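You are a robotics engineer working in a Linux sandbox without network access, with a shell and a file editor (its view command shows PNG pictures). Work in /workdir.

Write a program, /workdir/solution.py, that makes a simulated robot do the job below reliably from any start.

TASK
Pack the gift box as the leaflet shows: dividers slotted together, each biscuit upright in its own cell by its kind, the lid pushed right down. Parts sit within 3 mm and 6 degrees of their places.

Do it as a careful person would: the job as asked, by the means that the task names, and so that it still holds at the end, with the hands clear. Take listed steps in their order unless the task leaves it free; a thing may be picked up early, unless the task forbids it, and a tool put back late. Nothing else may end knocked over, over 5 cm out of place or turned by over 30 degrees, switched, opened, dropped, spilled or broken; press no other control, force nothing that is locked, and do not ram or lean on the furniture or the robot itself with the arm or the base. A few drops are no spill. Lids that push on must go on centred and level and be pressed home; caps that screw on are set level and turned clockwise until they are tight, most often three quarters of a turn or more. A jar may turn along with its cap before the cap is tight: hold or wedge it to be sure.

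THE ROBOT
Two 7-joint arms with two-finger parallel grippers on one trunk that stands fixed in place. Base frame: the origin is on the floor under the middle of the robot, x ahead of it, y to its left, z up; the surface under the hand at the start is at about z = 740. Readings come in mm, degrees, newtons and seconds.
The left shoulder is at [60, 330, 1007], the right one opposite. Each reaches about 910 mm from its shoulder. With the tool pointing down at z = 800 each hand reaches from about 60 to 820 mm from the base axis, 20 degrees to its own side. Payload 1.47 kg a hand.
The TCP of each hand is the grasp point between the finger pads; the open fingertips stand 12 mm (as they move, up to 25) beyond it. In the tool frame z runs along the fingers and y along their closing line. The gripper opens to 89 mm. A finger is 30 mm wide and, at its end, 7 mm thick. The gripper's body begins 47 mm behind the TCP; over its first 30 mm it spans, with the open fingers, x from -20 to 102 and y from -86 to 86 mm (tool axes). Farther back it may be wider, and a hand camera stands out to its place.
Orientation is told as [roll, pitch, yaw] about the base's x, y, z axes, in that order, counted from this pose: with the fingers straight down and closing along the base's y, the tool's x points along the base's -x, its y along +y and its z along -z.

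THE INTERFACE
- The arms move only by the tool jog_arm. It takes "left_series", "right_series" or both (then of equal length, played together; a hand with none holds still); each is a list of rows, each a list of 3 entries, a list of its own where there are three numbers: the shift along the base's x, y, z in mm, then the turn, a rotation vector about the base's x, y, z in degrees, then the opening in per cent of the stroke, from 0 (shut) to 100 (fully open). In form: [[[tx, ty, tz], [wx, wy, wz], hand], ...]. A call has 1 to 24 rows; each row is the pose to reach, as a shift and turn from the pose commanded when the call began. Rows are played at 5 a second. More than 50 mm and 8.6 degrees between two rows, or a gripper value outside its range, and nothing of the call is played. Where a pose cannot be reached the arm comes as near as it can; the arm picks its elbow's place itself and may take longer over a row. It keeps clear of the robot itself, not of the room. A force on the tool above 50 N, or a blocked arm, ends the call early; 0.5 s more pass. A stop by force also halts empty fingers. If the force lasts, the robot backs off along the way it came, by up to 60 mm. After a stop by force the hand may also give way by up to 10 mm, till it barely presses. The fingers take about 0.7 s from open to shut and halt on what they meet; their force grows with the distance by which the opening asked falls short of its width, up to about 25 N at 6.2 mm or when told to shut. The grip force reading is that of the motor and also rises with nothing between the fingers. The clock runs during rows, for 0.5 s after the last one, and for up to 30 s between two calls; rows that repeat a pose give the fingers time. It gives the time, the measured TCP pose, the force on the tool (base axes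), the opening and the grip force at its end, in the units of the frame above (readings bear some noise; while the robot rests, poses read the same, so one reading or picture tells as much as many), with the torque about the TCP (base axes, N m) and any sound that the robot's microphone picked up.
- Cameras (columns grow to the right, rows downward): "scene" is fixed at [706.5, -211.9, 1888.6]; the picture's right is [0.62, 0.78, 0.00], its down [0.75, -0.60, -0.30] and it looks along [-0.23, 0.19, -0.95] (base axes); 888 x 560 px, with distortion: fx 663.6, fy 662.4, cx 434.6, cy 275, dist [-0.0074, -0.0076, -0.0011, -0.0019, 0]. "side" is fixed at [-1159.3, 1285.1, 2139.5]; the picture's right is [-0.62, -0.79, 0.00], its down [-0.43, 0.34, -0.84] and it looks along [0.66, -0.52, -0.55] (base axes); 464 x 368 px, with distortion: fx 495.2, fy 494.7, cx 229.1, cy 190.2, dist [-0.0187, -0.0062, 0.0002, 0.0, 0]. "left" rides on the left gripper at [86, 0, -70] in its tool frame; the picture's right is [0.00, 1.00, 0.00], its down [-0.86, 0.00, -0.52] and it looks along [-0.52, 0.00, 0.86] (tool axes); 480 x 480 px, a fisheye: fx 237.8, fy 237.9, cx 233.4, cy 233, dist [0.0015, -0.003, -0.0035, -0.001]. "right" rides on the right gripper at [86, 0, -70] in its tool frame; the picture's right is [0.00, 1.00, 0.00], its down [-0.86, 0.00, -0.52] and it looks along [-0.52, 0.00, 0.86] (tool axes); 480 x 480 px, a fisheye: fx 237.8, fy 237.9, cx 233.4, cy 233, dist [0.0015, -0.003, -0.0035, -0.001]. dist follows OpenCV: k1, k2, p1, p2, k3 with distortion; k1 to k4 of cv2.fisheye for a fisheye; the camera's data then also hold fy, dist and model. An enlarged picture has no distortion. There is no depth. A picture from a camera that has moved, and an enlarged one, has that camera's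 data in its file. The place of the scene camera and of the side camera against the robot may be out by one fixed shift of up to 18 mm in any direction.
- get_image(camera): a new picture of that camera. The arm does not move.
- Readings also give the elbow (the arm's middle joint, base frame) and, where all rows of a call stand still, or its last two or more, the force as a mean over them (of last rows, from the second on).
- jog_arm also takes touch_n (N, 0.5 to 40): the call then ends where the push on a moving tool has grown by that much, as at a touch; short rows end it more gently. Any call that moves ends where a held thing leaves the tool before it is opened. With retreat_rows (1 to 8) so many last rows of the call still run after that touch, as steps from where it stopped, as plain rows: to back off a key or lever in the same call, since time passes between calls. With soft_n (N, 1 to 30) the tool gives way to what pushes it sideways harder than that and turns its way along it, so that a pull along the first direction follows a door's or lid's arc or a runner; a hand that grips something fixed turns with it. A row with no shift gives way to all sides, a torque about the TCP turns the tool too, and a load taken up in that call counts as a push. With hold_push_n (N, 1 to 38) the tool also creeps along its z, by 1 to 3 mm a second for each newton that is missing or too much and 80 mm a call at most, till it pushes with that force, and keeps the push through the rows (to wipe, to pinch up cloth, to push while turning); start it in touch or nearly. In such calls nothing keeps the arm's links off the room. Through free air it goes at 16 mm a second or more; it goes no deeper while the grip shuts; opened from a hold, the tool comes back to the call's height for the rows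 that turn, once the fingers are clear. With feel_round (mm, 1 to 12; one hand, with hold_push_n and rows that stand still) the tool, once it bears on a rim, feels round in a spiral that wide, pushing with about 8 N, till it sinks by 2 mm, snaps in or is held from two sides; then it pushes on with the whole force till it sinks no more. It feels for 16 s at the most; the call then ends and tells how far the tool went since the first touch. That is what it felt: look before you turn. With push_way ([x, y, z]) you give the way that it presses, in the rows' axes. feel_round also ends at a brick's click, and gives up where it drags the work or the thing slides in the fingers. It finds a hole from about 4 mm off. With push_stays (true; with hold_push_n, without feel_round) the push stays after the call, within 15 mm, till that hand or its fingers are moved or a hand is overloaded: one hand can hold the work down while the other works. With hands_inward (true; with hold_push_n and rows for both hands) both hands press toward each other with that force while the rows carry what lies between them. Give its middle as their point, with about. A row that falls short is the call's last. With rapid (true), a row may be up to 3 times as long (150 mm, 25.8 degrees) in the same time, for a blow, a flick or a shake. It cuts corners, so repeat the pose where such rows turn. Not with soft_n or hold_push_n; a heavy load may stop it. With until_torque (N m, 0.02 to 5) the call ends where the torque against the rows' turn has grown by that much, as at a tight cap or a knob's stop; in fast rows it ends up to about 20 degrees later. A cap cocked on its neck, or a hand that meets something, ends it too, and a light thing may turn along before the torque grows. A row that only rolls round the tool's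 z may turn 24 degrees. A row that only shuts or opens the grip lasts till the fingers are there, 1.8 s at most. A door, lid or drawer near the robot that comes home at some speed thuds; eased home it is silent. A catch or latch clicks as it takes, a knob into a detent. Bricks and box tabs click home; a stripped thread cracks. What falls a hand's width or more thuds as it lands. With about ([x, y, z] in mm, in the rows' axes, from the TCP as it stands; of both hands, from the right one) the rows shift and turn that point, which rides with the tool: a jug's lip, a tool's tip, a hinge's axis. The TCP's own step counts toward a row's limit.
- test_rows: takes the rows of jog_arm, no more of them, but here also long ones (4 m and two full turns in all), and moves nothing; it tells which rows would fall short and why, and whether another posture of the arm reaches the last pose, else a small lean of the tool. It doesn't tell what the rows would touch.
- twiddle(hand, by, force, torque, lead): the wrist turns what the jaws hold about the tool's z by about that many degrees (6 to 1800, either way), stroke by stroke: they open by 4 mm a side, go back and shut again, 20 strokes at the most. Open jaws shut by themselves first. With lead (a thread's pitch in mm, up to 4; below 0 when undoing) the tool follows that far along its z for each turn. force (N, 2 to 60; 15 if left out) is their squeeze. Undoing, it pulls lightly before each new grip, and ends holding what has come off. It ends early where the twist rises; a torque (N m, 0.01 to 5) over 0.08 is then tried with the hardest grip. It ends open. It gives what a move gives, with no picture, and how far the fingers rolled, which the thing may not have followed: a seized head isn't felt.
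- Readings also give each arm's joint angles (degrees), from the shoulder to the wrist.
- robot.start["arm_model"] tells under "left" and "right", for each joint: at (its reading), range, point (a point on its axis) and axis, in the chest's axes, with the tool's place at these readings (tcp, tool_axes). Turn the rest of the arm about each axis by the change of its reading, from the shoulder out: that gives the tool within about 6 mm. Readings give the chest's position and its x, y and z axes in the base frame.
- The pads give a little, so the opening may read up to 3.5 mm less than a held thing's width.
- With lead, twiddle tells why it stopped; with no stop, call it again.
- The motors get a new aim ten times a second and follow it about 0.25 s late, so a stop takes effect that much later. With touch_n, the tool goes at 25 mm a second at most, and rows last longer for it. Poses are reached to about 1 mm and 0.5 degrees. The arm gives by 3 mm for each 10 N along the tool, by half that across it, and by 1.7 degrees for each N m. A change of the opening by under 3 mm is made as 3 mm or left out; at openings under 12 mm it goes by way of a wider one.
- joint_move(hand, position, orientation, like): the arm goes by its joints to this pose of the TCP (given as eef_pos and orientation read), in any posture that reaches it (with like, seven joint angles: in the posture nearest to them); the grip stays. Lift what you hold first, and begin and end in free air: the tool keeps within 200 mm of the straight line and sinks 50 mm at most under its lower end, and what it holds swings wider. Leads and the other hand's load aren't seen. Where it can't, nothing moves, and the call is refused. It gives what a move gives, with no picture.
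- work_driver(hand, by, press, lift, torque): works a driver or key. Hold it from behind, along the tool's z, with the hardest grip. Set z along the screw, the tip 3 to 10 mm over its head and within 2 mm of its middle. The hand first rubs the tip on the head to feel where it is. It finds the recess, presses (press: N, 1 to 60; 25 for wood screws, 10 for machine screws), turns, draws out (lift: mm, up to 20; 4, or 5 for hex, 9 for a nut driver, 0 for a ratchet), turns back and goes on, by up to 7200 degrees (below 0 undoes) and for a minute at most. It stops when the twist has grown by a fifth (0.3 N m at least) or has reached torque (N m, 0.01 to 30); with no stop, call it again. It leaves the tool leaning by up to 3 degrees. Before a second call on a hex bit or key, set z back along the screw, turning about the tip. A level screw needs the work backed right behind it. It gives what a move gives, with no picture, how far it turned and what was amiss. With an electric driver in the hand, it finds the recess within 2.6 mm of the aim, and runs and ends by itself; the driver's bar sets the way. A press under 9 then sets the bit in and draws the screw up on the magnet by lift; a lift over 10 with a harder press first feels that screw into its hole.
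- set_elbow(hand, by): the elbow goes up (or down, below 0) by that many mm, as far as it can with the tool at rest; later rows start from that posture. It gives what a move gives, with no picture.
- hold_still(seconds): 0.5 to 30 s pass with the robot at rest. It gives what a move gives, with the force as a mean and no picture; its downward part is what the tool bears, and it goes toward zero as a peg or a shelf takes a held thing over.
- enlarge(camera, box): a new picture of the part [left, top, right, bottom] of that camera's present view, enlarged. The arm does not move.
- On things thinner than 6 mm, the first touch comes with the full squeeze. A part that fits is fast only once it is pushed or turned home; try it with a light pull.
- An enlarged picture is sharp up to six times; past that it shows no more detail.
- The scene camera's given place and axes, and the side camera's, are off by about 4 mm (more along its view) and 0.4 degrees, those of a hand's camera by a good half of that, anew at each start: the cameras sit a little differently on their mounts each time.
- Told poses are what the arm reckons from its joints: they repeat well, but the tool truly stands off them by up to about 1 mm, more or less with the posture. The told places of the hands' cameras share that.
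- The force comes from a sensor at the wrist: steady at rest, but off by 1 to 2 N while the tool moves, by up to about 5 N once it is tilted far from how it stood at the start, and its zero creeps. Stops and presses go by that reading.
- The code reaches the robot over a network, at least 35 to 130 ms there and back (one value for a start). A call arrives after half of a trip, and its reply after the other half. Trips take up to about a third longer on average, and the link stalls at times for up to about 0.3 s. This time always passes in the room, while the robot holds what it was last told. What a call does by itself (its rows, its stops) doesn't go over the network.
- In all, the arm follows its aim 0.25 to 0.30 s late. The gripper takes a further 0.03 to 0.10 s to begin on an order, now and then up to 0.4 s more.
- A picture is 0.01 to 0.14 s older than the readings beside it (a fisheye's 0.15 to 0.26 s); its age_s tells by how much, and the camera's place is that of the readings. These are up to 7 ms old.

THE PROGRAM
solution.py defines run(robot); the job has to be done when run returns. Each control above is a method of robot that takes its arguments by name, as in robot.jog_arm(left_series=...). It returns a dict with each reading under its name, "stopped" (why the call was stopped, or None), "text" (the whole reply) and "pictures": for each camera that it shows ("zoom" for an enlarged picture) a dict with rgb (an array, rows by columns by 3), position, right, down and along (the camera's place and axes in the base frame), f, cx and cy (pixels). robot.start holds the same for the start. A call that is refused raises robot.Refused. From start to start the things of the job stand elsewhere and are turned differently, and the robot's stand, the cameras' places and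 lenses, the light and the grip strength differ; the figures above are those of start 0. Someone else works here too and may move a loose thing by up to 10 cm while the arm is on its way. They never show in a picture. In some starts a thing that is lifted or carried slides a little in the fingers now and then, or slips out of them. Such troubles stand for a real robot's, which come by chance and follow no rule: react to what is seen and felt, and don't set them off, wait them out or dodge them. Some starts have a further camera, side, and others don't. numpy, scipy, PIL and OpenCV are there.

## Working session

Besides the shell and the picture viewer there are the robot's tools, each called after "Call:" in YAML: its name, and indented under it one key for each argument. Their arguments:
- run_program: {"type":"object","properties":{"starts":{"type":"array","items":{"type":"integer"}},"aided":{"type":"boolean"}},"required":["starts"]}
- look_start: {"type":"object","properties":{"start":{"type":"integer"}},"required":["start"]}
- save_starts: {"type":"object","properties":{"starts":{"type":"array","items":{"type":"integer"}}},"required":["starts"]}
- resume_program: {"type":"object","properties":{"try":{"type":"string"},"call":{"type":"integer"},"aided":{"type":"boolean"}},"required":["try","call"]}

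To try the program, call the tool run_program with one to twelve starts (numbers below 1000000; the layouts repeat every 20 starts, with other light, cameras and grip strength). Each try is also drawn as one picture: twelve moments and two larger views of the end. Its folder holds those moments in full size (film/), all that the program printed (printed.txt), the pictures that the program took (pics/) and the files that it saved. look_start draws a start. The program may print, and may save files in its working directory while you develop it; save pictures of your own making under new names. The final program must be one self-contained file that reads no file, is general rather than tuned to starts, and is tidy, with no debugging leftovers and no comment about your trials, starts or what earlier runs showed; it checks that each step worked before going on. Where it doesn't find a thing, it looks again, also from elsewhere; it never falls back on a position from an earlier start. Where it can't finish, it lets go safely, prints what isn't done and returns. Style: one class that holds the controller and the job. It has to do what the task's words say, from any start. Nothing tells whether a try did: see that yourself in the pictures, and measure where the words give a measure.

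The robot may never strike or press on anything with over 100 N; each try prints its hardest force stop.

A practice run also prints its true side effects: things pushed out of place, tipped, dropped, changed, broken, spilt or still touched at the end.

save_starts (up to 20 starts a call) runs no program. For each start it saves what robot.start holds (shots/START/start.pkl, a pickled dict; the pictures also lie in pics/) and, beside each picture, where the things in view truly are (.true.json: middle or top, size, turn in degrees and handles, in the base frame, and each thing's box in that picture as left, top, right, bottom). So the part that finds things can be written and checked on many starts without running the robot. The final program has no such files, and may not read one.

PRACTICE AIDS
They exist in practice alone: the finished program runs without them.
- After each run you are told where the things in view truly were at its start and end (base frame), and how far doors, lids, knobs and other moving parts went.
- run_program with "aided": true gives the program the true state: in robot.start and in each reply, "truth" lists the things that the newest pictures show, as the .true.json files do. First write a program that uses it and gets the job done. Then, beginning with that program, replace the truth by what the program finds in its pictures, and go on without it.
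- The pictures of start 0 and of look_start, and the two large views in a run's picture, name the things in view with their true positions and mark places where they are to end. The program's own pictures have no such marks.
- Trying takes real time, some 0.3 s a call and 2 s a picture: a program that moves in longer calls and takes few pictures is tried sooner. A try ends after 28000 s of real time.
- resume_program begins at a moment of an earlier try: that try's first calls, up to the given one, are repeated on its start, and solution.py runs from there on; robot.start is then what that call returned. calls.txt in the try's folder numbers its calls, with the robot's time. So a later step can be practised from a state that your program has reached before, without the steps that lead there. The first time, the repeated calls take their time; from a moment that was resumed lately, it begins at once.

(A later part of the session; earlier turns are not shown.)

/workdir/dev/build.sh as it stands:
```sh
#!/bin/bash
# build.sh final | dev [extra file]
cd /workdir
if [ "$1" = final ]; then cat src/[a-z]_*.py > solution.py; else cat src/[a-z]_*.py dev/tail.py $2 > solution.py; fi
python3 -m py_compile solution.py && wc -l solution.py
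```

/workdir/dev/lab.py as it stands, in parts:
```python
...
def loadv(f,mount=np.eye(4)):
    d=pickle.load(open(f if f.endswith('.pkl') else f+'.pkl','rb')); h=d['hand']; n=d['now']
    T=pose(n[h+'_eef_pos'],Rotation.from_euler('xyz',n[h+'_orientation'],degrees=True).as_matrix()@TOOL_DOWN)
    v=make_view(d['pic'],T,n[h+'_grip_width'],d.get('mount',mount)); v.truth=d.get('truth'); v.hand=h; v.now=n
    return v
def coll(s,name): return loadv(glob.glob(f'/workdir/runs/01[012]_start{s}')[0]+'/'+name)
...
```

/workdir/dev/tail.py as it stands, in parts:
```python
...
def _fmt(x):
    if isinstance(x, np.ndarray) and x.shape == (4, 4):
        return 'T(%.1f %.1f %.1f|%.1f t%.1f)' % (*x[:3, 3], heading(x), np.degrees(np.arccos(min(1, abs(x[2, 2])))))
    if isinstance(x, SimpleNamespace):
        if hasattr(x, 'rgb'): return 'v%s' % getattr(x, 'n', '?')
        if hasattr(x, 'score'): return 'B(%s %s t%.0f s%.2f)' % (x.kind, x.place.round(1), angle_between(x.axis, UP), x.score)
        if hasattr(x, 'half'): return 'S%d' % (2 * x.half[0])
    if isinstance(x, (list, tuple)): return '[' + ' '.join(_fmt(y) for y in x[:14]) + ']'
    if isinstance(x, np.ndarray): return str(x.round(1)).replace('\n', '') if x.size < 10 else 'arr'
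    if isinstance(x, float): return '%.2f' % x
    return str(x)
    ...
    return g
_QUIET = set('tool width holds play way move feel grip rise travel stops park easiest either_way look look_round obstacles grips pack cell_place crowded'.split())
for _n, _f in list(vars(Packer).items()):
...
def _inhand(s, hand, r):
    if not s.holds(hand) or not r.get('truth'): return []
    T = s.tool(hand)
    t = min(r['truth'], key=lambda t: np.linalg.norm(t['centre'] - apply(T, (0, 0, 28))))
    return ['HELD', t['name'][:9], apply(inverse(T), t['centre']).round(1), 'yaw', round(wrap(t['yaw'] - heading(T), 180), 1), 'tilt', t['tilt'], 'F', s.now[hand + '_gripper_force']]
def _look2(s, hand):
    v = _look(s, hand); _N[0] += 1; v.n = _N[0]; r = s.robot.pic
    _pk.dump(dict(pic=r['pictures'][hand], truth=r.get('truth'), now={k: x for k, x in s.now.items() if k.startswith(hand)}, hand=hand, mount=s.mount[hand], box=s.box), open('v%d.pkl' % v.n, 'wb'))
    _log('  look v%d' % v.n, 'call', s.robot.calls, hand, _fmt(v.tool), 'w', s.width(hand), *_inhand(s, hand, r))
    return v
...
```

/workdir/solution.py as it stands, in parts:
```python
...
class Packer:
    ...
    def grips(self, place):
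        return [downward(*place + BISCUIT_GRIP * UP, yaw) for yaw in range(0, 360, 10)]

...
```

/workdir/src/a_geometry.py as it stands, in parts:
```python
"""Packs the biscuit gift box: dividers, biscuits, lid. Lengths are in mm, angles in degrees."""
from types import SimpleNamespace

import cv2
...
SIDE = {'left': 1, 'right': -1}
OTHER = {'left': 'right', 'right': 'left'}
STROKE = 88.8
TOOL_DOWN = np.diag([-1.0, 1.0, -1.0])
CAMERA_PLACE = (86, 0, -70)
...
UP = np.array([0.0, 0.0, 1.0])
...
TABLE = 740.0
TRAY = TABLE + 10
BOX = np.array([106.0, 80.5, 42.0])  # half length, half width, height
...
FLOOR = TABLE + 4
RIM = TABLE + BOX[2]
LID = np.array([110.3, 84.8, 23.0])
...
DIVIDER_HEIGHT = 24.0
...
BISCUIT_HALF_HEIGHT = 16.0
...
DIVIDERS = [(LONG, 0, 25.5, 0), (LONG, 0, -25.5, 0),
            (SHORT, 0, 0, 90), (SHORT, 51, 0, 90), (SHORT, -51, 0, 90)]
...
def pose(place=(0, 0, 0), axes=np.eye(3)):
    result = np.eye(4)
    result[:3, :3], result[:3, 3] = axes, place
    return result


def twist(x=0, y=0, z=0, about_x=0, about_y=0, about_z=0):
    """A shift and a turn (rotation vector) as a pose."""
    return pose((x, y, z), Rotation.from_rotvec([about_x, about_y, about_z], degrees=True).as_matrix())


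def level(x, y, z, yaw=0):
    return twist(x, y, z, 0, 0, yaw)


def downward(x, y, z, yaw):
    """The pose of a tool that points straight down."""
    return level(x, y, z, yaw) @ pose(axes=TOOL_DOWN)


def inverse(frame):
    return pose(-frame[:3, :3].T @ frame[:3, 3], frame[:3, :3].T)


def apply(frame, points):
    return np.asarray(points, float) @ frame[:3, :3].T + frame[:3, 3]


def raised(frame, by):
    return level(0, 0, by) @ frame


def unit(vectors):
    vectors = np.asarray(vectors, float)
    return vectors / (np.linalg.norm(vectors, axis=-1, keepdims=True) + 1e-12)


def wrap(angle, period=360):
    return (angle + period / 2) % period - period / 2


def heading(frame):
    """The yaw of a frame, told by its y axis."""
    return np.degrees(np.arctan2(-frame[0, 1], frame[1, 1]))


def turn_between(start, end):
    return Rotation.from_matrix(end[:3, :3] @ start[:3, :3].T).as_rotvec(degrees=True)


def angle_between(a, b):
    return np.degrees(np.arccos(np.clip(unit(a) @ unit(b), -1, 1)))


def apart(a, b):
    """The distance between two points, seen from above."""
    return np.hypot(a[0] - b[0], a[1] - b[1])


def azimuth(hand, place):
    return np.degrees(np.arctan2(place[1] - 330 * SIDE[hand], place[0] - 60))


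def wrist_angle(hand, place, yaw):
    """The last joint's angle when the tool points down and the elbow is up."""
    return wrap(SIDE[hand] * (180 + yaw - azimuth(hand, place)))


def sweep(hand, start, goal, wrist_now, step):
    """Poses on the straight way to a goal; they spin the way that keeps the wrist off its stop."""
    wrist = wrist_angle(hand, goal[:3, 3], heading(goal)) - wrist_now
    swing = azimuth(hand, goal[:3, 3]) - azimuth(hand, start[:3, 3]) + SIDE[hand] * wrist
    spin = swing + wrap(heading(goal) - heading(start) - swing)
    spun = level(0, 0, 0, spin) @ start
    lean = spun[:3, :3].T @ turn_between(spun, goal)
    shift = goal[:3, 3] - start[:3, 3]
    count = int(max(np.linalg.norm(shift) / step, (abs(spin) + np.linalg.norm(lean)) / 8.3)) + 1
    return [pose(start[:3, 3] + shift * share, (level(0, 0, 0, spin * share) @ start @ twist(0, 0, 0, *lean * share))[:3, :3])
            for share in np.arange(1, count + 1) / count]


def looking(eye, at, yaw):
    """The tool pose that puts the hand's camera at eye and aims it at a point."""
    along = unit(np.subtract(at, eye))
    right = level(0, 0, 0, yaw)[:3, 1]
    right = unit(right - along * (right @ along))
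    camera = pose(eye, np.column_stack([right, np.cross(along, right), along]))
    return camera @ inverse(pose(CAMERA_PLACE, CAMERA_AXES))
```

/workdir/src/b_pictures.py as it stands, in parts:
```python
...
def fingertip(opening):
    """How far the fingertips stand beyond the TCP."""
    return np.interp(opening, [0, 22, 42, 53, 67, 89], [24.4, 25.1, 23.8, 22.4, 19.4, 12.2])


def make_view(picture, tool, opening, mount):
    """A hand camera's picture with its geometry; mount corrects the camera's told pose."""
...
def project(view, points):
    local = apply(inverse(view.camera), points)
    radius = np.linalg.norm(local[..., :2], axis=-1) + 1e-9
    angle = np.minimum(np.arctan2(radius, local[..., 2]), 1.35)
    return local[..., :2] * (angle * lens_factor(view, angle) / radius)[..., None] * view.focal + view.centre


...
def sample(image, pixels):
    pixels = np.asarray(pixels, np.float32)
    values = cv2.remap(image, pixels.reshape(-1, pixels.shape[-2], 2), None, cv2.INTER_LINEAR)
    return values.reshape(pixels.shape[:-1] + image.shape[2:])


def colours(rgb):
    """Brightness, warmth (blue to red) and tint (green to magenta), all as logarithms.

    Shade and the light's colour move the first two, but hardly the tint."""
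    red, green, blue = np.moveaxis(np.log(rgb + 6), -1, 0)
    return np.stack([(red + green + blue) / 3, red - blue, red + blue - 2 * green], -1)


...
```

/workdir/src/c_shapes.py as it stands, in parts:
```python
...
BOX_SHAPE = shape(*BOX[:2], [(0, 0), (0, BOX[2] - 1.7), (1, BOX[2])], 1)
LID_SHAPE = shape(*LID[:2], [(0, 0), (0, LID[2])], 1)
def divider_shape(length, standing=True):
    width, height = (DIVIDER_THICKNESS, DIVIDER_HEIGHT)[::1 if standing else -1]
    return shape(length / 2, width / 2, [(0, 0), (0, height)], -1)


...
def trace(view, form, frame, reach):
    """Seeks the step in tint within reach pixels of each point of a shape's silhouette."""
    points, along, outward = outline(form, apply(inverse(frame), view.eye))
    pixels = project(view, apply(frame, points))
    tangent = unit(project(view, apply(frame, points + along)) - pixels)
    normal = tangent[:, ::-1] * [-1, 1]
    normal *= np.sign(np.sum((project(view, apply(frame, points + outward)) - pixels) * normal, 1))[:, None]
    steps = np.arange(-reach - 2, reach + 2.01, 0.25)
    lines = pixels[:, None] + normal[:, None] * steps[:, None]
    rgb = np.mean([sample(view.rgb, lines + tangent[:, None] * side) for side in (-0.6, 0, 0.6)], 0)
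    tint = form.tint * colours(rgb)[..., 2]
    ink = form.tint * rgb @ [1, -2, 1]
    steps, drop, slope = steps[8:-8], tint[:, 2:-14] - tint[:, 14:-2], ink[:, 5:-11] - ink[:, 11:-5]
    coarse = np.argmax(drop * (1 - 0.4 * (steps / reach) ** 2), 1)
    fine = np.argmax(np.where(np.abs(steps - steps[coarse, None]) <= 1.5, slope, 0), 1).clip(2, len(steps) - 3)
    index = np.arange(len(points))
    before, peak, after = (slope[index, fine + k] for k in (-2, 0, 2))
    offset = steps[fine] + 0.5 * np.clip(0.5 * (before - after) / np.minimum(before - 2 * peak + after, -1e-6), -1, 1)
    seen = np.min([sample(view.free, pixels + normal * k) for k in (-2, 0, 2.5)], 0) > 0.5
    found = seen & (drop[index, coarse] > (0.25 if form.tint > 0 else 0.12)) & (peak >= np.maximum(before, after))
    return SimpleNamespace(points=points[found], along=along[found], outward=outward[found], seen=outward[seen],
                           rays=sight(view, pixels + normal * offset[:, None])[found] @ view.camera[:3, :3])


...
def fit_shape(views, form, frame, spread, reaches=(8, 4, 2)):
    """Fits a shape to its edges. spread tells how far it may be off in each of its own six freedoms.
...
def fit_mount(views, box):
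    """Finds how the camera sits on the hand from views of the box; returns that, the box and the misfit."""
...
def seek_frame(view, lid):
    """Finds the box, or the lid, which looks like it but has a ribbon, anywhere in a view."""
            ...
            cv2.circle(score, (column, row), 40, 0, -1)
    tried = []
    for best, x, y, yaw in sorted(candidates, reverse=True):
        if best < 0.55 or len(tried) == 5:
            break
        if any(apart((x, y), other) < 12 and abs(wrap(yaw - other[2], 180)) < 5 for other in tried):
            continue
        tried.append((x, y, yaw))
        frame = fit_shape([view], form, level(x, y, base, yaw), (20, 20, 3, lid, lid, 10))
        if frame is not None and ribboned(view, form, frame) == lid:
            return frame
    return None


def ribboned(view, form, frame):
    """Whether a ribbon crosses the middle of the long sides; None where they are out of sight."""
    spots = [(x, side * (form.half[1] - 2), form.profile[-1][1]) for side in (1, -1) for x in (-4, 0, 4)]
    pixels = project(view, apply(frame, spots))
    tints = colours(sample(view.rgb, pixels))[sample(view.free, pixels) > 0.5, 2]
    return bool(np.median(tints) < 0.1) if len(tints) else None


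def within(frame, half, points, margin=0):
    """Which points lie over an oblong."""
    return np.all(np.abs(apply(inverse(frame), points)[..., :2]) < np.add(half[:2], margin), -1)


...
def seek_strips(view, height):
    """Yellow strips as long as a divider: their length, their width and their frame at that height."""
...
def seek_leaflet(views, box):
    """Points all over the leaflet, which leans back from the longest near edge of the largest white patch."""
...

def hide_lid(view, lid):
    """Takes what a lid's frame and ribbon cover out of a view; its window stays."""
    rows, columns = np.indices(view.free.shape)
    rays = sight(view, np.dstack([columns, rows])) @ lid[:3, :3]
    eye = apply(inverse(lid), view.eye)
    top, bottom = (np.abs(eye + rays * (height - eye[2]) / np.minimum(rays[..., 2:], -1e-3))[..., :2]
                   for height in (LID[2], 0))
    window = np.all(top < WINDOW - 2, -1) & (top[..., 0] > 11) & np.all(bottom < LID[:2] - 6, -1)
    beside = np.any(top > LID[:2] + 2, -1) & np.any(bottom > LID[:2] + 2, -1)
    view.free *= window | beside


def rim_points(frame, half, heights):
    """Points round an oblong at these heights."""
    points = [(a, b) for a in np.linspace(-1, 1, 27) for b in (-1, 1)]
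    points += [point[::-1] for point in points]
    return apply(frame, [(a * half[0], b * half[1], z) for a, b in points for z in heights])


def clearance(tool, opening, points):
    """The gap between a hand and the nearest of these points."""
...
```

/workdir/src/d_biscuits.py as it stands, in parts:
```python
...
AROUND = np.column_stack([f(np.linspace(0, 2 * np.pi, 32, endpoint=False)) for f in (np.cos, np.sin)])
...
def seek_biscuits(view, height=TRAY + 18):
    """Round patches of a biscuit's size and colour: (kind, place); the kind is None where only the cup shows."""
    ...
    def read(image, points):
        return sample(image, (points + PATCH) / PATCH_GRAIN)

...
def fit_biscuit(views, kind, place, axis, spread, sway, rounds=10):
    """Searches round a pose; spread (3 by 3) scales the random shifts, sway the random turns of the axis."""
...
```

```bash
cd /workdir; cp -r src /tmp/src_v1; python3 - <<'E'
p='src/a_geometry.py'; s=open(p).read()
s=s.replace('''def heading(frame):
    """The yaw of a frame, told by its y axis."""
    return np.degrees(np.arctan2(-frame[0, 1], frame[1, 1]))
''','''def heading(frame):
    """How far a frame is turned about the vertical, its tilt aside."""
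    _, _, z, w = Rotation.from_matrix(frame[:3, :3]).as_quat()
    return wrap(2 * np.degrees(np.arctan2(z, w)))


def tool_yaw(tool):
    return heading(tool @ pose(axes=TOOL_DOWN))


def standing_on(place, axis):
    """A frame at a place whose z is this axis."""
    across = unit(np.cross(axis, (1, 0.01, 0.1)))
    return pose(place, np.column_stack([np.cross(across, axis), across, axis]))
''')
s=s.replace('''def wrist_angle(hand, place, yaw):
    """The last joint's angle when the tool points down and the elbow is up."""
    return wrap(SIDE[hand] * (180 + yaw - azimuth(hand, place)))
''','''def wrist_angle(hand, tool):
    """The last joint's angle when the tool points downward and the elbow is up."""
    return wrap(SIDE[hand] * (180 + tool_yaw(tool) - azimuth(hand, tool[:3, 3])))


def overreach(hand, tool):
    """By how much a pose lies beyond the arm's easy reach."""
    x, y, z = apply(inverse(tool), (60, 330 * SIDE[hand], 1007))
    return max(np.hypot(np.hypot(x, y) - 76, z + 247) - 632, 0)
''')
s=s.replace("wrist_angle(hand, goal[:3, 3], heading(goal)) - wrist_now","wrist_angle(hand, goal) - wrist_now")
s=s.replace("wrap(heading(goal) - heading(start) - swing)","wrap(tool_yaw(goal) - tool_yaw(start) - swing)")
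open(p,'w').write(s)
p='src/c_shapes.py'; s=open(p).read()
s=s.replace("tint = form.tint * colours(rgb)[..., 2]\n","tint = np.maximum(form.tint * colours(rgb)[..., 2], -0.12)\n")
s=s.replace('''        frame = fit_shape([view], form, level(x, y, base, yaw), (20, 20, 3, lid, lid, 10))
        if frame is not None and ribboned(view, form, frame) == lid:
''','''        frame = fit_shape([view], form, level(x, y, base, yaw), (20, 20, 10, 3 * lid, 3 * lid, 10))
        if frame is not None and ribboned(view, form, frame) == lid and (lid or abs(frame[2, 3] - TABLE) < 7):
''')
a=s.index("def ribboned"); b=s.index("def within")
s=s[:a]+'''def ribboned(view, form, frame):
    """Whether a ribbon crosses the long sides near their middle."""
    spots = [(x, side * (form.half[1] - 2), form.profile[-1][1]) for side in (1, -1) for x in range(-30, 31, 2)]
    pixels = project(view, apply(frame, spots))
    return bool(np.sum((colours(sample(view.rgb, pixels))[:, 2] < 0) & (sample(view.free, pixels) > 0.5)) >= 4)


'''+s[b:]
open(p,'w').write(s)
E
cat > src/g_packer.py <<'E'


# ---------------------------------------------------------------- the job

CARRY = 842.0  # the TCP's height at which a held part clears all that lies about
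HIGH = 1060.0  # the TCP's height for looking round, above the leaflet
MEETING = (400, 0, 980)  # where a part goes from one hand to the other
STATIONS = {'left': [(470, 300, 90), (600, 400, 60), (340, 420, 110), (500, 120, 90), (680, 260, 60)],
            'right': [(420, -270, -90), (540, -330, -90), (480, 20, -90), (330, -380, -110), (330, -120, -60)]}

# Grips: the tool's pose in the frame of the part that it holds.
DIVIDER_GRIP = pose((0, 0, 35), TOOL_DOWN)
LID_GRIP = pose((0, 0, 51), TOOL_DOWN)
BISCUIT_GRIP = pose((0, 0, 27.5), TOOL_DOWN)
CUP_GRIP = twist(about_x=180) @ pose((0, 0, 21), TOOL_DOWN)
FLANK_GRIP = twist(about_y=-90) @ pose((0, 0, 19), TOOL_DOWN)
SEATED = FLOOR + BISCUIT_HALF_HEIGHT


class Packer:
    """Drives the two arms through the job."""

    def __init__(self, robot):
        self.robot = robot
        self.now = robot.start
        self.opening = {hand: STROKE for hand in SIDE}
        self.mount = {hand: np.eye(4) for hand in SIDE}
        self.source = None  # the tool's pose when it took up the present part
        self.box = None
        self.leaflet = np.zeros((0, 3))
        self.loose = []  # the places of the loose biscuits last seen
        self.misses = []  # the places where a biscuit could not be measured or taken
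        self.empty = [(kind, cell) for kind, cells in CELLS.items() for cell in cells]
        self.to_do = ['dividers', 'biscuits', 'lid']

    def pack(self):
        try:
            self.get_ready()
            for step in (self.pack_dividers, self.pack_biscuits, self.pack_lid):
                step()
                self.to_do.pop(0)
        except (RuntimeError, self.robot.Refused) as trouble:
            print(f'Not done: {", ".join(self.to_do)} ({trouble}).')
        for hand in SIDE:
            with suppress(RuntimeError, self.robot.Refused):
                self.put_back(hand)
                self.park(hand)

    # ------------------------------------------------------------ moving

    def tool(self, hand):
        turn = Rotation.from_euler('xyz', self.now[hand + '_orientation'], degrees=True)
        return pose(self.now[hand + '_eef_pos'], turn.as_matrix() @ TOOL_DOWN)

    def width(self, hand):
        return self.now[hand + '_grip_width']

    def holds(self, hand, force=2):
        return self.width(hand) > self.opening[hand] + 1.2 and self.now[hand + '_gripper_force'] > force

    def play(self, hand, poses, **options):
        """Runs the tool through these poses; False if it was stopped or fell short."""
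        start = self.tool(hand)
        for first in range(0, len(poses), 24):
            batch = poses[first:first + 24]
            rows = [[(goal[:3, 3] - start[:3, 3]).tolist(), turn_between(start, goal).tolist(),
                     100 * self.opening[hand] / STROKE] for goal in batch]
            self.now = self.robot.jog_arm(**{hand + '_series': rows}, **options)
            start = batch[-1]
            if self.now['stopped'] or not near(self.tool(hand), start, 6, 3):
                return False
        return True

    def way(self, hand, goal, step=45):
        return sweep(hand, self.tool(hand), goal, self.now[hand + '_joint angles'][6], step)

    def move(self, hand, goal, step=45, **options):
        return self.play(hand, self.way(hand, goal, step) + [goal], **options)

    def feel(self, hand, goal, force=4):
        """Moves slowly; False if it touched something on the way."""
        return self.move(hand, goal, 4, touch_n=force)

    def close_in(self, hand, goal):
        """Goes to a grip along the tool's axis, feeling the last of the way."""
        return self.move(hand, goal @ twist(z=-22)) and self.feel(hand, goal)

    def grip(self, hand, opening):
        self.opening[hand] = opening
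        self.play(hand, [self.tool(hand)])

    def pinch(self, hand, width):
        """Closes by small steps on a frail thing of about this width, till it is held with 5 to 15 N."""
        for opening in width + np.array([4, -2.5, -5.5, -8.5]):
            self.grip(hand, opening)
            if self.holds(hand, 5):
                return True
        return False

    def rise(self, hand, height=CARRY):
        below = height - self.tool(hand)[2, 3]
        return below < 3 or self.move(hand, raised(self.tool(hand), below), 25)

    def travel(self, hand, goal):
        """Goes to a pose over the things on the table and round the leaflet. False if its load fell."""
        loaded, other = self.holds(hand), self.tool(OTHER[hand])
        if other[1, 3] * SIDE[hand] > -330 or other[2, 3] < 980:
            self.park(OTHER[hand])
        for _ in range(3):
            arrived = (self.rise(hand, min(CARRY, goal[2, 3]))
                       and all(self.move(hand, stop) for stop in self.stops(hand, goal)))
            if loaded and not self.holds(hand):
                return False
            if arrived:
                return True
            self.rise(hand, 930)
            self.lift_elbow(hand, self.tool(hand))
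        raise RuntimeError(f'the {hand} hand cannot get to {goal[:3, 3].round()}')

    def stops(self, hand, goal):
        gaps = [clearance(stop, 60, self.leaflet) for stop in [self.tool(hand)] + self.way(hand, goal, 25)]
        if min(gaps) >= min(25, gaps[0] - 1, gaps[-1] - 1):
            return [goal]
        front = self.leaflet[:, 0].min() - 110
        return [level(min(front - stop[0, 3], 0), 0, 0) @ stop for stop in (self.tool(hand), goal)] + [goal]

    def park(self, hand):
        self.rise(hand)
        for stop in self.stops(hand, downward(360, 400 * SIDE[hand], 1020, 90 * SIDE[hand])):
            self.move(hand, stop)

    def lift_elbow(self, hand, goal):
        """Goes to a pose by the joints, into the posture with the elbow up. False if it can't."""
        like = [-SIDE[hand] * azimuth(hand, goal[:3, 3]), -10, 0, 125, 0, 70, wrist_angle(hand, goal)]
        turn = Rotation.from_matrix(goal[:3, :3] @ TOOL_DOWN).as_euler('xyz', degrees=True)
        try:
            self.now = self.robot.joint_move(hand=hand, position=goal[:3, 3].tolist(), orientation=turn.tolist(),
                                             like=[float(angle) for angle in like])
        except self.robot.Refused:
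            return False
        return True

    def effort(self, hand, tool):
        """What it costs the arm to take a pose: near its limits a lot, else the turn of its wrist."""
        wrist = wrist_angle(hand, tool)
        return (10 * max(abs(wrist) - 155, 0) + abs(wrist - self.now[hand + '_joint angles'][6]) / 60
                + overreach(hand, raised(tool, max(CARRY - tool[2, 3], 0))))

    def easiest(self, hand, poses, opening, obstacles=()):
        """Of these tool poses the one that keeps clear of things and that the arm takes most easily."""
        points = np.vstack([self.leaflet, *obstacles])
        return min(poses, key=lambda tool: self.effort(hand, tool) - min(clearance(tool, opening, points), 14)
                   - min(clearance(tool, opening, self.leaflet), 40) / 5)

    def either_way(self, hand, frame, grip):
        """A part's frame, or that turned by half a turn, whichever the hand can better hold it in."""
        return self.easiest(hand, [frame @ level(0, 0, 0, turn) @ grip for turn in (0, 180)], 30) @ inverse(grip)

    def lift(self, hand, part, height=CARRY):
        """Lifts a gripped part; returns its frame in the tool's, or None if it stayed behind or fell."""
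        self.source = self.tool(hand)
        held = inverse(self.source) @ part
        held[1, 3] = 0
        return held if self.rise(hand, height) and self.holds(hand) else None

    def put_back(self, hand):
        """Sets down what the hand holds where it came from, or as near there as it gets."""
        if self.holds(hand):
            with suppress(RuntimeError):
                self.travel(hand, raised(self.source, 60))
            self.feel(hand, raised(self.tool(hand), TABLE - self.tool(hand)[2, 3]))
            self.grip(hand, self.width(hand) + 12)
            self.rise(hand)

    def meet(self, giver, held, grips, opening):
        """Holds a part out, and brings the other hand before it for one of these grips; returns that grip."""
        taker, side = OTHER[giver], SIDE[giver]
        lean = angle_between(UP, (held @ grips[0])[:3, 2]) / 2
        wanted = twist(about_x=side * lean)[:3, :3] @ -UP
        offers = [level(*MEETING) @ twist(about_x=-side * lean) @ downward(0, 0, 0, yaw) @ level(*-held[:3, 3])
                  for yaw in (0, 90, 180, 270)]

        def cost(choice):
            take = choice[0] @ held @ choice[1]
            return (10 * angle_between(take[:3, 2], wanted) + abs(wrist_angle(giver, choice[0]))
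                    + abs(wrist_angle(taker, take)))

        offer, grip = min(((offer, grip) for offer in offers for grip in grips), key=cost)
        self.opening[taker] = opening
        if not (self.travel(giver, downward(*offer[:3, 3], tool_yaw(offer))) and self.move(giver, offer)):
            return None
        before = offer @ held @ grip @ twist(z=-45)
        ready = self.move(taker, before @ twist(z=-90)) and self.move(taker, before)
        return grip if ready and self.holds(giver) else None

    def pass_over(self, giver, part, gripped):
        """Ends a meeting: the giver lets go if the other hand has the part. Returns its frame in that tool's."""
        taker = OTHER[giver]
        held = inverse(self.tool(taker)) @ part
        held[1, 3] = 0
        leaver = giver if gripped else taker
        self.grip(leaver, self.width(leaver) + 16)
        self.move(leaver, self.tool(leaver) @ twist(z=-120), 25)
        self.park(leaver)
        return held if self.holds(taker) else None

    # ------------------------------------------------------------ looking

    def look(self, hand):
        picture = self.robot.get_image(camera=hand)['pictures'][hand]
        return make_view(picture, self.tool(hand), self.width(hand), self.mount[hand])

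    def look_from(self, hand, goal):
        self.travel(hand, goal)
        return self.look(hand)

    def look_down(self, hand, x, y, yaw):
        """A view from high above a place. The elbow wanders as the arm works; here it is put up again."""
        goal = downward(x, y, HIGH, yaw) @ twist(-CAMERA_PLACE[0])
        self.travel(hand, goal)
        if abs(self.now[hand + '_joint angles'][2]) > 20:
            self.lift_elbow(hand, goal)
        return self.look(hand)

    def look_round(self, *hands):
        """Views of the table from above, one after the other, each with the hand that took it."""
        for hand in hands:
            for station in STATIONS[hand]:
                yield hand, self.look_down(hand, *station)

    def look_over(self, hand, place, height):
        """A view from nearly straight above a place in the box."""
        poses = [downward(*place[:2], height, heading(self.box) + turn) @ twist(-55) for turn in (0, 90, 180, 270)]
        return self.look_from(hand, self.easiest(hand, poses, 50))

    def get_ready(self):
        for hand in ('right', 'left'):
            for x, y, z, yaw in ((400, 350, 1020, 90), (450, 330, 1060, 60), (400, 400, 1060, 130)):
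                if self.lift_elbow(hand, downward(x, y * SIDE[hand], z, yaw * SIDE[hand])):
                    break
        views = [self.look_down('left', 500, 230, 90), self.look_down('right', 500, 40, -90)]
        self.find_box('right', views[-1])
        leaflet = seek_leaflet(views, self.box)
        if leaflet is not None:
            self.leaflet = leaflet
        for hand in ('left', 'right'):
            self.calibrate(hand)

    def find_box(self, hand, view=None, load=None):
        """Finds the box in this view or else from other places; load is the frame of a lid in the hand."""
        places = [(480, 40), (480, 170 * SIDE[hand]), (480, -130 * SIDE[hand]), (350, 40), (600, 40)]
        for view in chain([view] if view else [], (self.look_down(hand, *place, 90 * SIDE[hand]) for place in places)):
            if load is not None:
                hide_lid(view, view.tool @ load)
            box = seek_frame(view, lid=False)
            if box is not None:
                turn = heading(box) if self.box is None else heading(self.box) + wrap(heading(box) - heading(self.box), 180)
                self.box = level(box[0, 3], box[1, 3], TABLE, turn)
                return
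        raise RuntimeError('the box is not to be seen')

    def see_box(self, hand, view):
        """Measures the box anew. False if it has been moved, and had to be found again."""
        box = fit_shape([view], BOX_SHAPE, self.box, (10, 10, 0, 0, 0, 5))
        if box is None:
            self.find_box(hand, view)
            return False
        stayed = apart(box[:3, 3], self.box[:3, 3]) < 5
        self.box = box
        return stayed

    def view_box(self, hand, spot=(0, 0), height=930):
        """A view from above a spot of the box, with the box measured in it."""
        for _ in range(4):
            view = self.look_over(hand, apply(self.box, (*spot, 0)), height)
            if self.see_box(hand, view):
                return view
        raise RuntimeError('the box cannot be measured')

    def calibrate(self, hand):
        """Measures how the camera sits on the hand, by spinning it over the box at two heights."""
        for _ in range(4):
            x, y = self.box[:2, 3]
            views = [self.look_from(hand, downward(x, y, height, azimuth(hand, (x, y)) + 180 + SIDE[hand] * wrist))
                     for wrist, height in ((-135, 960), (-45, 865), (45, 960), (135, 865))]
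            mount, box, share = fit_mount(views, self.box)
            if share > 0.6:
                self.mount[hand], self.box = mount, box
                return
            self.find_box(hand)
        raise RuntimeError(f'the {hand} camera cannot be measured')

    # ------------------------------------------------------------ dividers

    def pack_dividers(self):
        for length, x, y, turn in DIVIDERS:
            slot = level(x, y, FLOOR - TABLE, turn)
            for _ in range(6):
                held = self.fetch_divider('right', length)
                if held is not None and self.insert_divider('right', length, held, slot):
                    break
            else:
                raise RuntimeError('a divider does not go in')

    def fetch_divider(self, hand, length):
        """Takes a divider of this length; returns its frame in the tool's, or None."""
        self.opening[hand] = 50
        for _, view in self.look_round(hand):
            strips = [frame for kind, _, frame in seek_strips(view, TRAY + DIVIDER_HEIGHT)
                      if kind == length and not within(self.box, BOX, frame[:3, 3])]
            for strip in sorted(strips, key=lambda frame: apart(frame[:3, 3], view.eye)):
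                frame = fit_shape([view], divider_shape(length), raised(strip, -DIVIDER_HEIGHT), (10, 10, 0, 0, 0, 5))
                if frame is not None:
                    return self.take_divider(hand, length, frame)
        raise RuntimeError('a divider is not to be seen')

    def take_divider(self, hand, length, frame):
        frame = self.either_way(hand, frame, DIVIDER_GRIP)
        self.opening[hand] = 20
        view = self.look_from(hand, frame @ DIVIDER_GRIP @ twist(length / 2 - 30 - CAMERA_PLACE[0], 0, -45))
        frame = fit_shape([view], divider_shape(length), frame, (10, 10, 0, 0, 0, 5))
        if frame is None:
            return None
        if self.move(hand, raised(frame @ DIVIDER_GRIP, 40)) and self.close_in(hand, frame @ DIVIDER_GRIP):
            self.grip(hand, 0)
        if not self.holds(hand) or self.width(hand) > 5:
            self.grip(hand, 20)
            return None
        return self.lift(hand, pose(frame[:3, 3], self.tool(hand)[:3, :3] @ TOOL_DOWN))

    def insert_divider(self, hand, length, held, slot):
        """Puts a held divider into its slot in the box and makes sure that it is there. False if it fell."""
        for _ in range(8):
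            goal = self.either_way(hand, self.box @ slot, inverse(held))
            turned = inverse(self.box) @ goal
            if not self.travel(hand, raised(goal, BOX[2] + 16) @ inverse(held)):
                return False
            view = self.look(hand)
            if not self.see_box(hand, view):
                continue
            frame = fit_shape([view], divider_shape(length), view.tool @ held, (3, 0.5, 0, 0, 0, 0.3))
            if frame is not None:
                held = inverse(view.tool) @ frame
            if self.lower_divider(hand, length, held, self.box @ turned):
                self.grip(hand, 16)
                self.check_divider(hand, length, turned)
                return True
            if not self.holds(hand):
                return False
        raise RuntimeError('a divider does not go in')

    def lower_divider(self, hand, length, held, goal):
        """Dips one end under the rim first, sets it near the wall and then brings the rest down level."""
        rim, dip = RIM - FLOOR, np.degrees(12 / length)
        stages = [(-2, rim + 14, dip), (-2, rim + 10, dip), (-2, rim + 6, dip), (-2, rim + 2.5, dip), (0.5, rim + 2, dip),
                  (0.5, rim - 1, dip * 2 / 3), (0.5, rim - 4, dip / 3), (0.5, rim - 7, 0)]
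        stages += [(0, height, 0) for height in np.arange(rim - 11, -7, -3.5)]
        self.play(hand, [goal @ twist(x, 0, z, 0, pitch) @ inverse(held) for x, z, pitch in stages], touch_n=5)
        if not self.holds(hand) or (self.tool(hand) @ held)[2, 3] > FLOOR + 9:
            return False
        self.feel(hand, raised(self.tool(hand), -3), 5)
        return True

    def check_divider(self, hand, length, slot):
        """Makes sure by an oblique view that a divider is down in its slot, and presses it down if it isn't."""
        over = raised(self.box @ slot @ DIVIDER_GRIP, 65)
        for aside in (80, -80, 60, -60):
            view = self.look_from(hand, over @ twist(-30, aside))
            self.see_box(hand, view)
            goal = self.box @ slot
            frame = fit_shape([view], divider_shape(length), goal, (0, 2, 0, 0, 0, 1), (5, 3))
            ends = [(end * length / 2, 0, 0) for end in (1, -1)]
            if frame is not None and np.abs(apply(inverse(goal) @ frame, ends)[:, 1]).max() < 2.5:
                return
            if aside == -80:
                self.grip(hand, 0)
                for x in (0, length / 2 - 25, 25 - length / 2):
                    top = goal @ pose((x, 0, DIVIDER_HEIGHT + fingertip(0)), TOOL_DOWN)
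                    self.travel(hand, raised(top, 45))
                    self.feel(hand, raised(top, -4), 8)
        raise RuntimeError('a divider does not sit in its slot')

    # ------------------------------------------------------------ biscuits

    def pack_biscuits(self):
        for _ in range(40):
            hand, biscuit = self.find_biscuit(self.empty[0][0])
            place = biscuit.place
            biscuit = self.measure_biscuit(hand, biscuit)
            held = biscuit and self.take_biscuit(hand, biscuit)
            if held is None:
                self.misses.append(place)
            elif biscuit.axis[2] > 0.6:
                self.place_biscuit(hand, biscuit.kind, held)
            else:
                kind, held = self.turn_biscuit(hand, held)
                if held is not None:
                    hand = OTHER[hand]
                    self.place_biscuit(hand, kind, held)
            for arm in SIDE:
                self.put_back(arm)
            view = self.view_box(hand)
            self.empty = [(kind, cell) for kind, cell in self.empty if self.seated(view, kind, cell) is None]
            if not self.empty:
                return self.centre_biscuits(hand)
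        raise RuntimeError(f'{len(self.empty)} cells are still empty')

    def seated(self, view, kind, cell):
        """Where a biscuit of this kind stands in a cell, or None if there is none."""
        middle = apply(self.box, (*cell, SEATED - TABLE))
        biscuit = fit_biscuit([view], kind, middle, UP, np.diag([2.5, 2.5, 0]), 0, 6)
        return biscuit.place if biscuit.score > 0.42 and apart(biscuit.place, middle) < 7.5 else None

    def find_biscuit(self, kind):
        """A loose biscuit of this kind or else one that hides its kind, and the hand to take it with."""
        def missed(place):
            return sum(apart(place, miss) < 20 for miss in self.misses)

        others = []
        for hand, view in self.look_round('left', 'right'):
            found = [(sort, place) for sort, place in seek_biscuits(view) if self.is_loose(view, place)]
            self.loose = [place for _, place in found]
            for sort, place in sorted(found, key=lambda thing: (missed(thing[1]), apart(thing[1], view.eye))):
                if sort in (kind, None) and missed(place) < 4:
                    ray = unit(place - view.eye) * 6
                    biscuit = fit_biscuit([view], sort, place, UP if sort else -UP, np.vstack([np.eye(3)[:2] * 3, ray]), 0, 5)
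                    if biscuit.score > 0.3 and sort and not missed(place):
                        return hand, biscuit
                    if biscuit.score > 0.3:
                        others.append((missed(place) - biscuit.score, hand, biscuit, self.loose))
            if others and view.tool[1, 3] < 300:
                break
        if not others:
            raise RuntimeError(f'a {kind} biscuit is not to be seen')
        _, hand, biscuit, self.loose = min(others, key=lambda other: other[0])
        return hand, biscuit

    def is_loose(self, view, place):
        """Whether a place is on the table, and neither on the leaflet nor in a filled cell."""
        filled = [apply(self.box, (*cell, 0)) for kind in CELLS for cell in CELLS[kind] if (kind, cell) not in self.empty]
        return (place[0] > 190 and all(apart(place, cell) > 15 for cell in filled)
                and not covers(self.leaflet, view.eye, place))

    def best_grip(self, hand, biscuit):
        """The tool's pose for taking a biscuit; for one far away the tool leans."""
        frame = standing_on(biscuit.place, biscuit.axis)
        grip = BISCUIT_GRIP if biscuit.axis[2] > 0.6 else CUP_GRIP if biscuit.axis[2] < -0.6 else FLANK_GRIP
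        obstacles = [rim_points(self.box, BOX, (20, BOX[2])), rim_points(level(*biscuit.place[:2], TRAY - 12), (22, 22), (0,))]
        obstacles += [other + np.pad(AROUND[::2] * 21, ((0, 0), (0, 1))) for other in self.loose
                      if apart(other, biscuit.place) > 30]
        if grip is FLANK_GRIP:
            return min((frame @ level(0, 0, 0, yaw) @ grip for yaw in range(0, 360, 5)), key=lambda tool: tool[2, 2])
        for lean in (0, 15, 30, 45):
            leaned = twist(about_y=lean * np.sign(biscuit.axis[2])) @ grip
            best = self.easiest(hand, [frame @ level(0, 0, 0, yaw) @ leaned for yaw in range(0, 360, 10)], 58, obstacles)
            if not overreach(hand, raised(best, 50)):
                break
        return best

    def measure_biscuit(self, hand, biscuit):
        """Looks at a biscuit from close by and from three sides; returns its pose, or None."""
        self.opening[hand] = 58
        over = raised(self.best_grip(hand, biscuit), 45)
        asides = [self.easiest(hand, [raised(over, 10) @ twist(x, side * y) for x, y in ((0, 120), (40, 100), (0, 50))], 58)
                  for side in (1, -1)]
        views = [self.look_from(hand, goal) for goal in asides + [over]]
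        return size_up_biscuit(views, biscuit)

    def take_biscuit(self, hand, biscuit):
        """Takes a biscuit; returns its frame in the tool's, or None."""
        grip = self.best_grip(hand, biscuit)
        self.travel(hand, grip @ twist(z=-45))
        if not (self.close_in(hand, grip) and self.pinch(hand, 40)):
            self.grip(hand, 58)
            return None
        across = self.tool(hand)[:3, 1]
        return self.lift(hand, pose(biscuit.place, np.column_stack(
            [unit(np.cross(across, biscuit.axis)), across, unit(biscuit.axis - across * (across @ biscuit.axis))])))

    def turn_biscuit(self, giver, held):
        """The other hand takes over a biscuit by its top; returns its kind and its frame in that tool's."""
        taker = OTHER[giver]
        grip = self.meet(giver, held, [level(0, 0, 0, yaw) @ BISCUIT_GRIP for yaw in (90, 270)], 58)
        part, kind = self.tool(giver) @ held, None
        if grip is not None:
            view = self.look(taker)
            fits = [fit_biscuit([view], sort, part[:3, 3], part[:3, 2], np.diag([2, 2, 0]) @ part[:3, :3].T, 0) for sort in CELLS]
            seen = max(fits, key=lambda biscuit: biscuit.score)
            if seen.score > 0.3:
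                part[:3, 3], kind = seen.place, seen.kind
        gripped = kind and self.close_in(taker, part @ grip) and self.pinch(taker, 40)
        return kind, self.pass_over(giver, part, gripped)

    def place_biscuit(self, hand, kind, held):
        """Lowers a biscuit into an empty cell of its kind, as far as the fingers can go, and lets it go."""
        cells = [cell for sort, cell in self.empty if sort == kind]
        for cell in cells[:1] * 3:
            at_end, at_side = abs(cell[0]) > 60, abs(cell[1]) > 30
            turns = (0, 90, 180, 270) if at_end == at_side else (0, 180) if at_end else (90, 270)
            tips = apply(inverse(held), [(x, 0, fingertip(self.width(hand))) for x in (15, -15)])[:, 2].min()
            height = (RIM if at_end and at_side else FLOOR + DIVIDER_HEIGHT) + 1.5 - tips
            goal = self.easiest(hand, [self.box @ level(*cell, height - TABLE, turn) @ inverse(held) for turn in turns], 50)
            turned = inverse(self.box) @ goal
            if not self.travel(hand, raised(goal, SEATED + 55 - height)):
                return
            if self.see_box(hand, self.look(hand)):
                goal = self.box @ turned
                if self.move(hand, raised(goal, SEATED + 42 - height)) and self.feel(hand, goal):
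                    self.grip(hand, 47)
                    self.rise(hand)
                if not self.holds(hand):
                    return

    def centre_biscuits(self, hand):
        """Measures the biscuits row by row, and draws each that is off to the middle of its cell."""
        self.opening[hand] = 0
        for x in (-76.5, -25.5, 25.5, 76.5):
            for _ in range(5):
                view = self.view_box(hand, (x, 0), 870)
                places = [(self.seated(view, kind, cell), apply(self.box, (*cell, SEATED - TABLE)))
                          for kind in CELLS for cell in CELLS[kind] if cell[0] == x]
                off = [(place, middle) for place, middle in places if place is not None and apart(place, middle) > 1.6]
                if not off and all(place is not None for place, _ in places):
                    break
                for place, middle in off:
                    self.drag_biscuit(hand, place, middle)
            else:
                print('Not done: a biscuit may be off the middle of its cell.')

    def drag_biscuit(self, hand, place, goal):
        """Rests the shut fingertips lightly on a biscuit's top and slides it to the goal."""
        top = downward(*place[:2], SEATED + BISCUIT_HALF_HEIGHT + fingertip(0), tool_yaw(self.tool(hand)))
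        self.travel(hand, raised(top, 25))
        if self.feel(hand, raised(top, 2.5), 3):
            self.play(hand, [self.tool(hand)] * 4, hold_push_n=3)
            start = self.tool(hand)
            self.play(hand, [level(*(goal - place) * share) @ start for share in (0.25, 0.5, 0.75, 1, 1)], hold_push_n=3)
        self.move(hand, raised(self.tool(hand), 25), 6)

    # ------------------------------------------------------------ lid

    def pack_lid(self):
        for _ in range(6):
            self.opening['right'] = 40
            self.view_box('right')
            held = self.fetch_lid('right')
            if held is not None and self.put_lid_on('right', held):
                return
        raise RuntimeError('the lid does not go on')

    def fetch_lid(self, hand):
        """Takes the lid by its bow; returns its frame in the tool's, or None."""
        for _, view in self.look_round(hand):
            lid = seek_frame(view, lid=True)
            if lid is not None:
                break
        else:
            raise RuntimeError('the lid is not to be seen')
        lid = self.measure_lid(hand, self.either_way(hand, lid, LID_GRIP))
        if lid is None:
            return None
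        if self.close_in(hand, lid @ LID_GRIP):
            self.grip(hand, 0)
        if not self.holds(hand) or not 12 < self.width(hand) < 24:
            self.grip(hand, 40)
            return None
        return self.lift(hand, lid, CARRY + 15)

    def measure_lid(self, hand, lid):
        views = [self.look_from(hand, lid @ LID_GRIP @ twist(x, 0, z)) for x, z in ((-60, -110), (0, -45))]
        return fit_shape(views, LID_SHAPE, lid, (10, 10, 5, 2, 2, 5))

    def put_lid_on(self, hand, held):
        """Sets the lid on the box and presses it home. False if it fell, or doesn't sit afterwards."""
        for _ in range(6):
            goal = self.either_way(hand, self.box @ level(0, 0, BOX[2] + 2.5 - LID[2]), inverse(held))
            if not self.travel(hand, raised(goal, 45) @ inverse(held)):
                return False
            view = self.look(hand)
            lid = fit_shape([view], LID_SHAPE, view.tool @ held, (3, 1, 3, 0.3, 2, 1))
            if lid is not None:
                held = inverse(view.tool) @ lid
            self.move(hand, raised(goal, 28) @ inverse(held), 20)
            self.feel(hand, raised(goal, -6) @ inverse(held), 5)
            if not self.holds(hand):
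                return False
            if (self.tool(hand) @ held)[2, 3] < goal[2, 3] + 6:
                self.feel(hand, raised(self.tool(hand), -8), 12)
                self.grip(hand, 40)
                lid = self.measure_lid(hand, goal)
                return lid is not None and near(lid, goal, 5, 2) and lid[2, 3] < goal[2, 3] + 2.5
            self.find_box(hand, load=held)
        raise RuntimeError('the lid does not go on')


def run(robot):
    Packer(robot).pack()
E
python3 - <<'E'
p='/workdir/src/a_geometry.py'; s=open(p).read()
s=s.replace("from types import SimpleNamespace\n","from contextlib import suppress\nfrom itertools import chain\nfrom types import SimpleNamespace\n")
s=s.replace('''def apart(a, b):''','''def near(a, b, distance, angle):
    return np.linalg.norm(a[:3, 3] - b[:3, 3]) < distance and np.linalg.norm(turn_between(a, b)) < angle


def apart(a, b):''')
a=s.index("def looking(")
s=s[:a].rstrip()+'\n'
open(p,'w').write(s)
p='/workdir/src/c_shapes.py'; s=open(p).read()
s=s.replace('''def hide_lid(''','''def covers(points, eye, place):
    """Whether a sheet, given by points all over it, stands in the line of sight to a place."""
    ray = unit(place - eye)
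    return np.linalg.norm(np.cross(points - eye, ray), axis=1).min(initial=1000) < 10


def hide_lid(''')
open(p,'w').write(s)
p='/workdir/src/d_biscuits.py'; s=open(p).read()
s+='''

def size_up_biscuit(views, rough):
    """The pose of a biscuit from close views: flat on its base or its top, tilted or on its side. None if it's gone."""
    kind = rough.kind
    flat = fit_biscuit(views, kind, rough.place, rough.axis, np.diag([4, 4, 7]), 0)
    free = fit_biscuit(views, kind, flat.place, flat.axis, np.eye(3) * 2, 15, 14)
    if free.score < 0.5:
        starts = [-flat.axis] + [np.append(way, 0) for way in AROUND[::4]]
        free = max([free] + [fit_biscuit(views, kind, flat.place, axis, np.eye(3) * 4, 15, 14) for axis in starts],
                   key=lambda biscuit: biscuit.score)
    best = free if angle_between(free.axis, flat.axis) > 10 and free.score > flat.score + 0.04 else flat
    return best if best.score > 0.35 else None
'''
open(p,'w').write(s)
p='/workdir/dev/tail.py'; s=open(p).read()
s=s.replace("obstacles grips pack cell_place crowded","effort close_in lift look_from look_down look_over view_box pack is_loose seated best_grip pinch put_back")
s=s.replace("'T(%.1f %.1f %.1f|%.1f t%.1f)' % (*x[:3, 3], heading(x),","'T(%.1f %.1f %.1f|%.1f t%.1f)' % (*x[:3, 3], heading(x) if x[2, 2] > 0.01 else tool_yaw(x),")
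s=s.replace("t['yaw'] - heading(T)","t['yaw'] - tool_yaw(T)")
s=s.replace("hand, _fmt(v.tool), 'w', s.width(hand),","hand, _fmt(v.tool), 'w', s.width(hand), 'J3 %.0f' % s.now[hand + '_joint angles'][2],")
open(p,'w').write(s)
E
dev/build.sh dev; cd dev; cat > t8.py <<'E'
from lab import *
import re
# box finding on all stored first views; in-hand divider fits
for r in sorted(glob.glob('../runs/019_start*')):
    v=loadv(r+'/v2'); t=[t for t in v.truth if t['name']=='gift box'][0]; b=seek_frame(v,False); l=seek_frame(v,True)
    print(r[-2:],b is not None and (b[:3,3]-t['centre']).round(1),l is not None and l[:3,3].round(),end=' | ')
    L=open(r+'/log.txt').read()
    for m in re.finditer(r'> insert_divider right (\d+)\.00 T\((\S+) \S+ (\S+)\|.*\n.*look v(\d+).*HELD.*\[(.*)\]',L):
        v=loadv(f'{r}/v{m[4]}'); held=pose((float(m[2]),0,float(m[3])),TOOL_DOWN)
        f=fit_shape([v],divider_shape(float(m[1])),v.tool@held,(3,0.5,0,0,0,0.3))
        print(m[2],None if f is None else (inverse(v.tool)@f)[0,3].round(1),m[5].split()[0],end='; ')
    print()
for s in range(20,40):
    v=coll(s,'R1'); t=[t for t in v.truth if t['name']=='gift box'][0]; b=seek_frame(v,False)
    print(s,b is not None and (b[:3,3]-t['centre']).round(0),end=' ')
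E
python3 t8.py
```

```text
1250 solution.py
41 [ -3.6  -1.6 -18.8] [ 472. -161.  748.] | 0.8 0.5 0.3; 0.1 -0.2 -0.5; 0.0 None 0.6; 0.1 1.6 1.2; -0.1 None 1.3; 
44 [ -2.6  -2.2 -22.4] [ 545. -243.  746.] | 0.3 -0.0 0.6; 0.3 -0.1 -0.; -0.4 1.9 2.; 0.1 2.0 2.3; 0.1 1.2 1.7; 
45 [ -1.6  -3.5 -20. ] [ 530. -253.  748.] | 
47 [ -1.4   3.  -16.8] [ 549. -260.  750.] | 0.6 0.7 0.6; 0.1 -0.1 0.6; 0.1 2.0 1.3; 0.4 2.5 2.2; 0.3 1.9 1.2; 
48 [ -2.1  -0.4 -20. ] [ 485. -233.  747.] | 0.3 0.4 0.3; -0.6 -1.2 -1.1; -0.4 -1.1 -1.1; 
51 [ -0.8  -3.6 -20.5] [ 528. -289.  748.] | -0.2 0.6 0.5; 0.5 0.1 0.7; 0.0 None 1.4; 0.5 2.1 2.3; -0.0 None 1.2; 
53 [  0.5  -0.6 -21.1] [ 497. -266.  748.] | 0.4 0.7 -0.6; 0.0 0.1 -0.9; -0.2 None 0.4; -0.3 1.7 0.8; -0.5 None 0.6; 
56 [  1.6   2.8 -17.5] False | 0.1 0.9 0.8; -0.2 -0.0 -0.7; 0.2 None 1.5; -0.3 1.0 1.4; 0.5 0.4 1.5; 
20 [ -5.   4. -23.] 21 [ -1.   3. -19.] 22 [ -0.  -0. -19.] 23 [ -1.  -1. -20.] 24 [  2.   1. -19.] 25 [ -1.   2. -23.] 26 [ -4.   5. -19.] 27 [ -3.   4. -16.] 28 [ -1.   1. -23.] 29 [ -1.   2. -19.] 30 [ -1.   0. -24.] 31 [  1.   0. -15.] 32 [ -1.   2. -16.] 33 [ -0.   3. -17.] 34 [  2.   2. -18.] 35 False 36 [  0.   4. -19.] 37 [ -3.   2. -23.] 38 [ -4.  -1. -25.] 39 [  2.   2. -21.] 
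```

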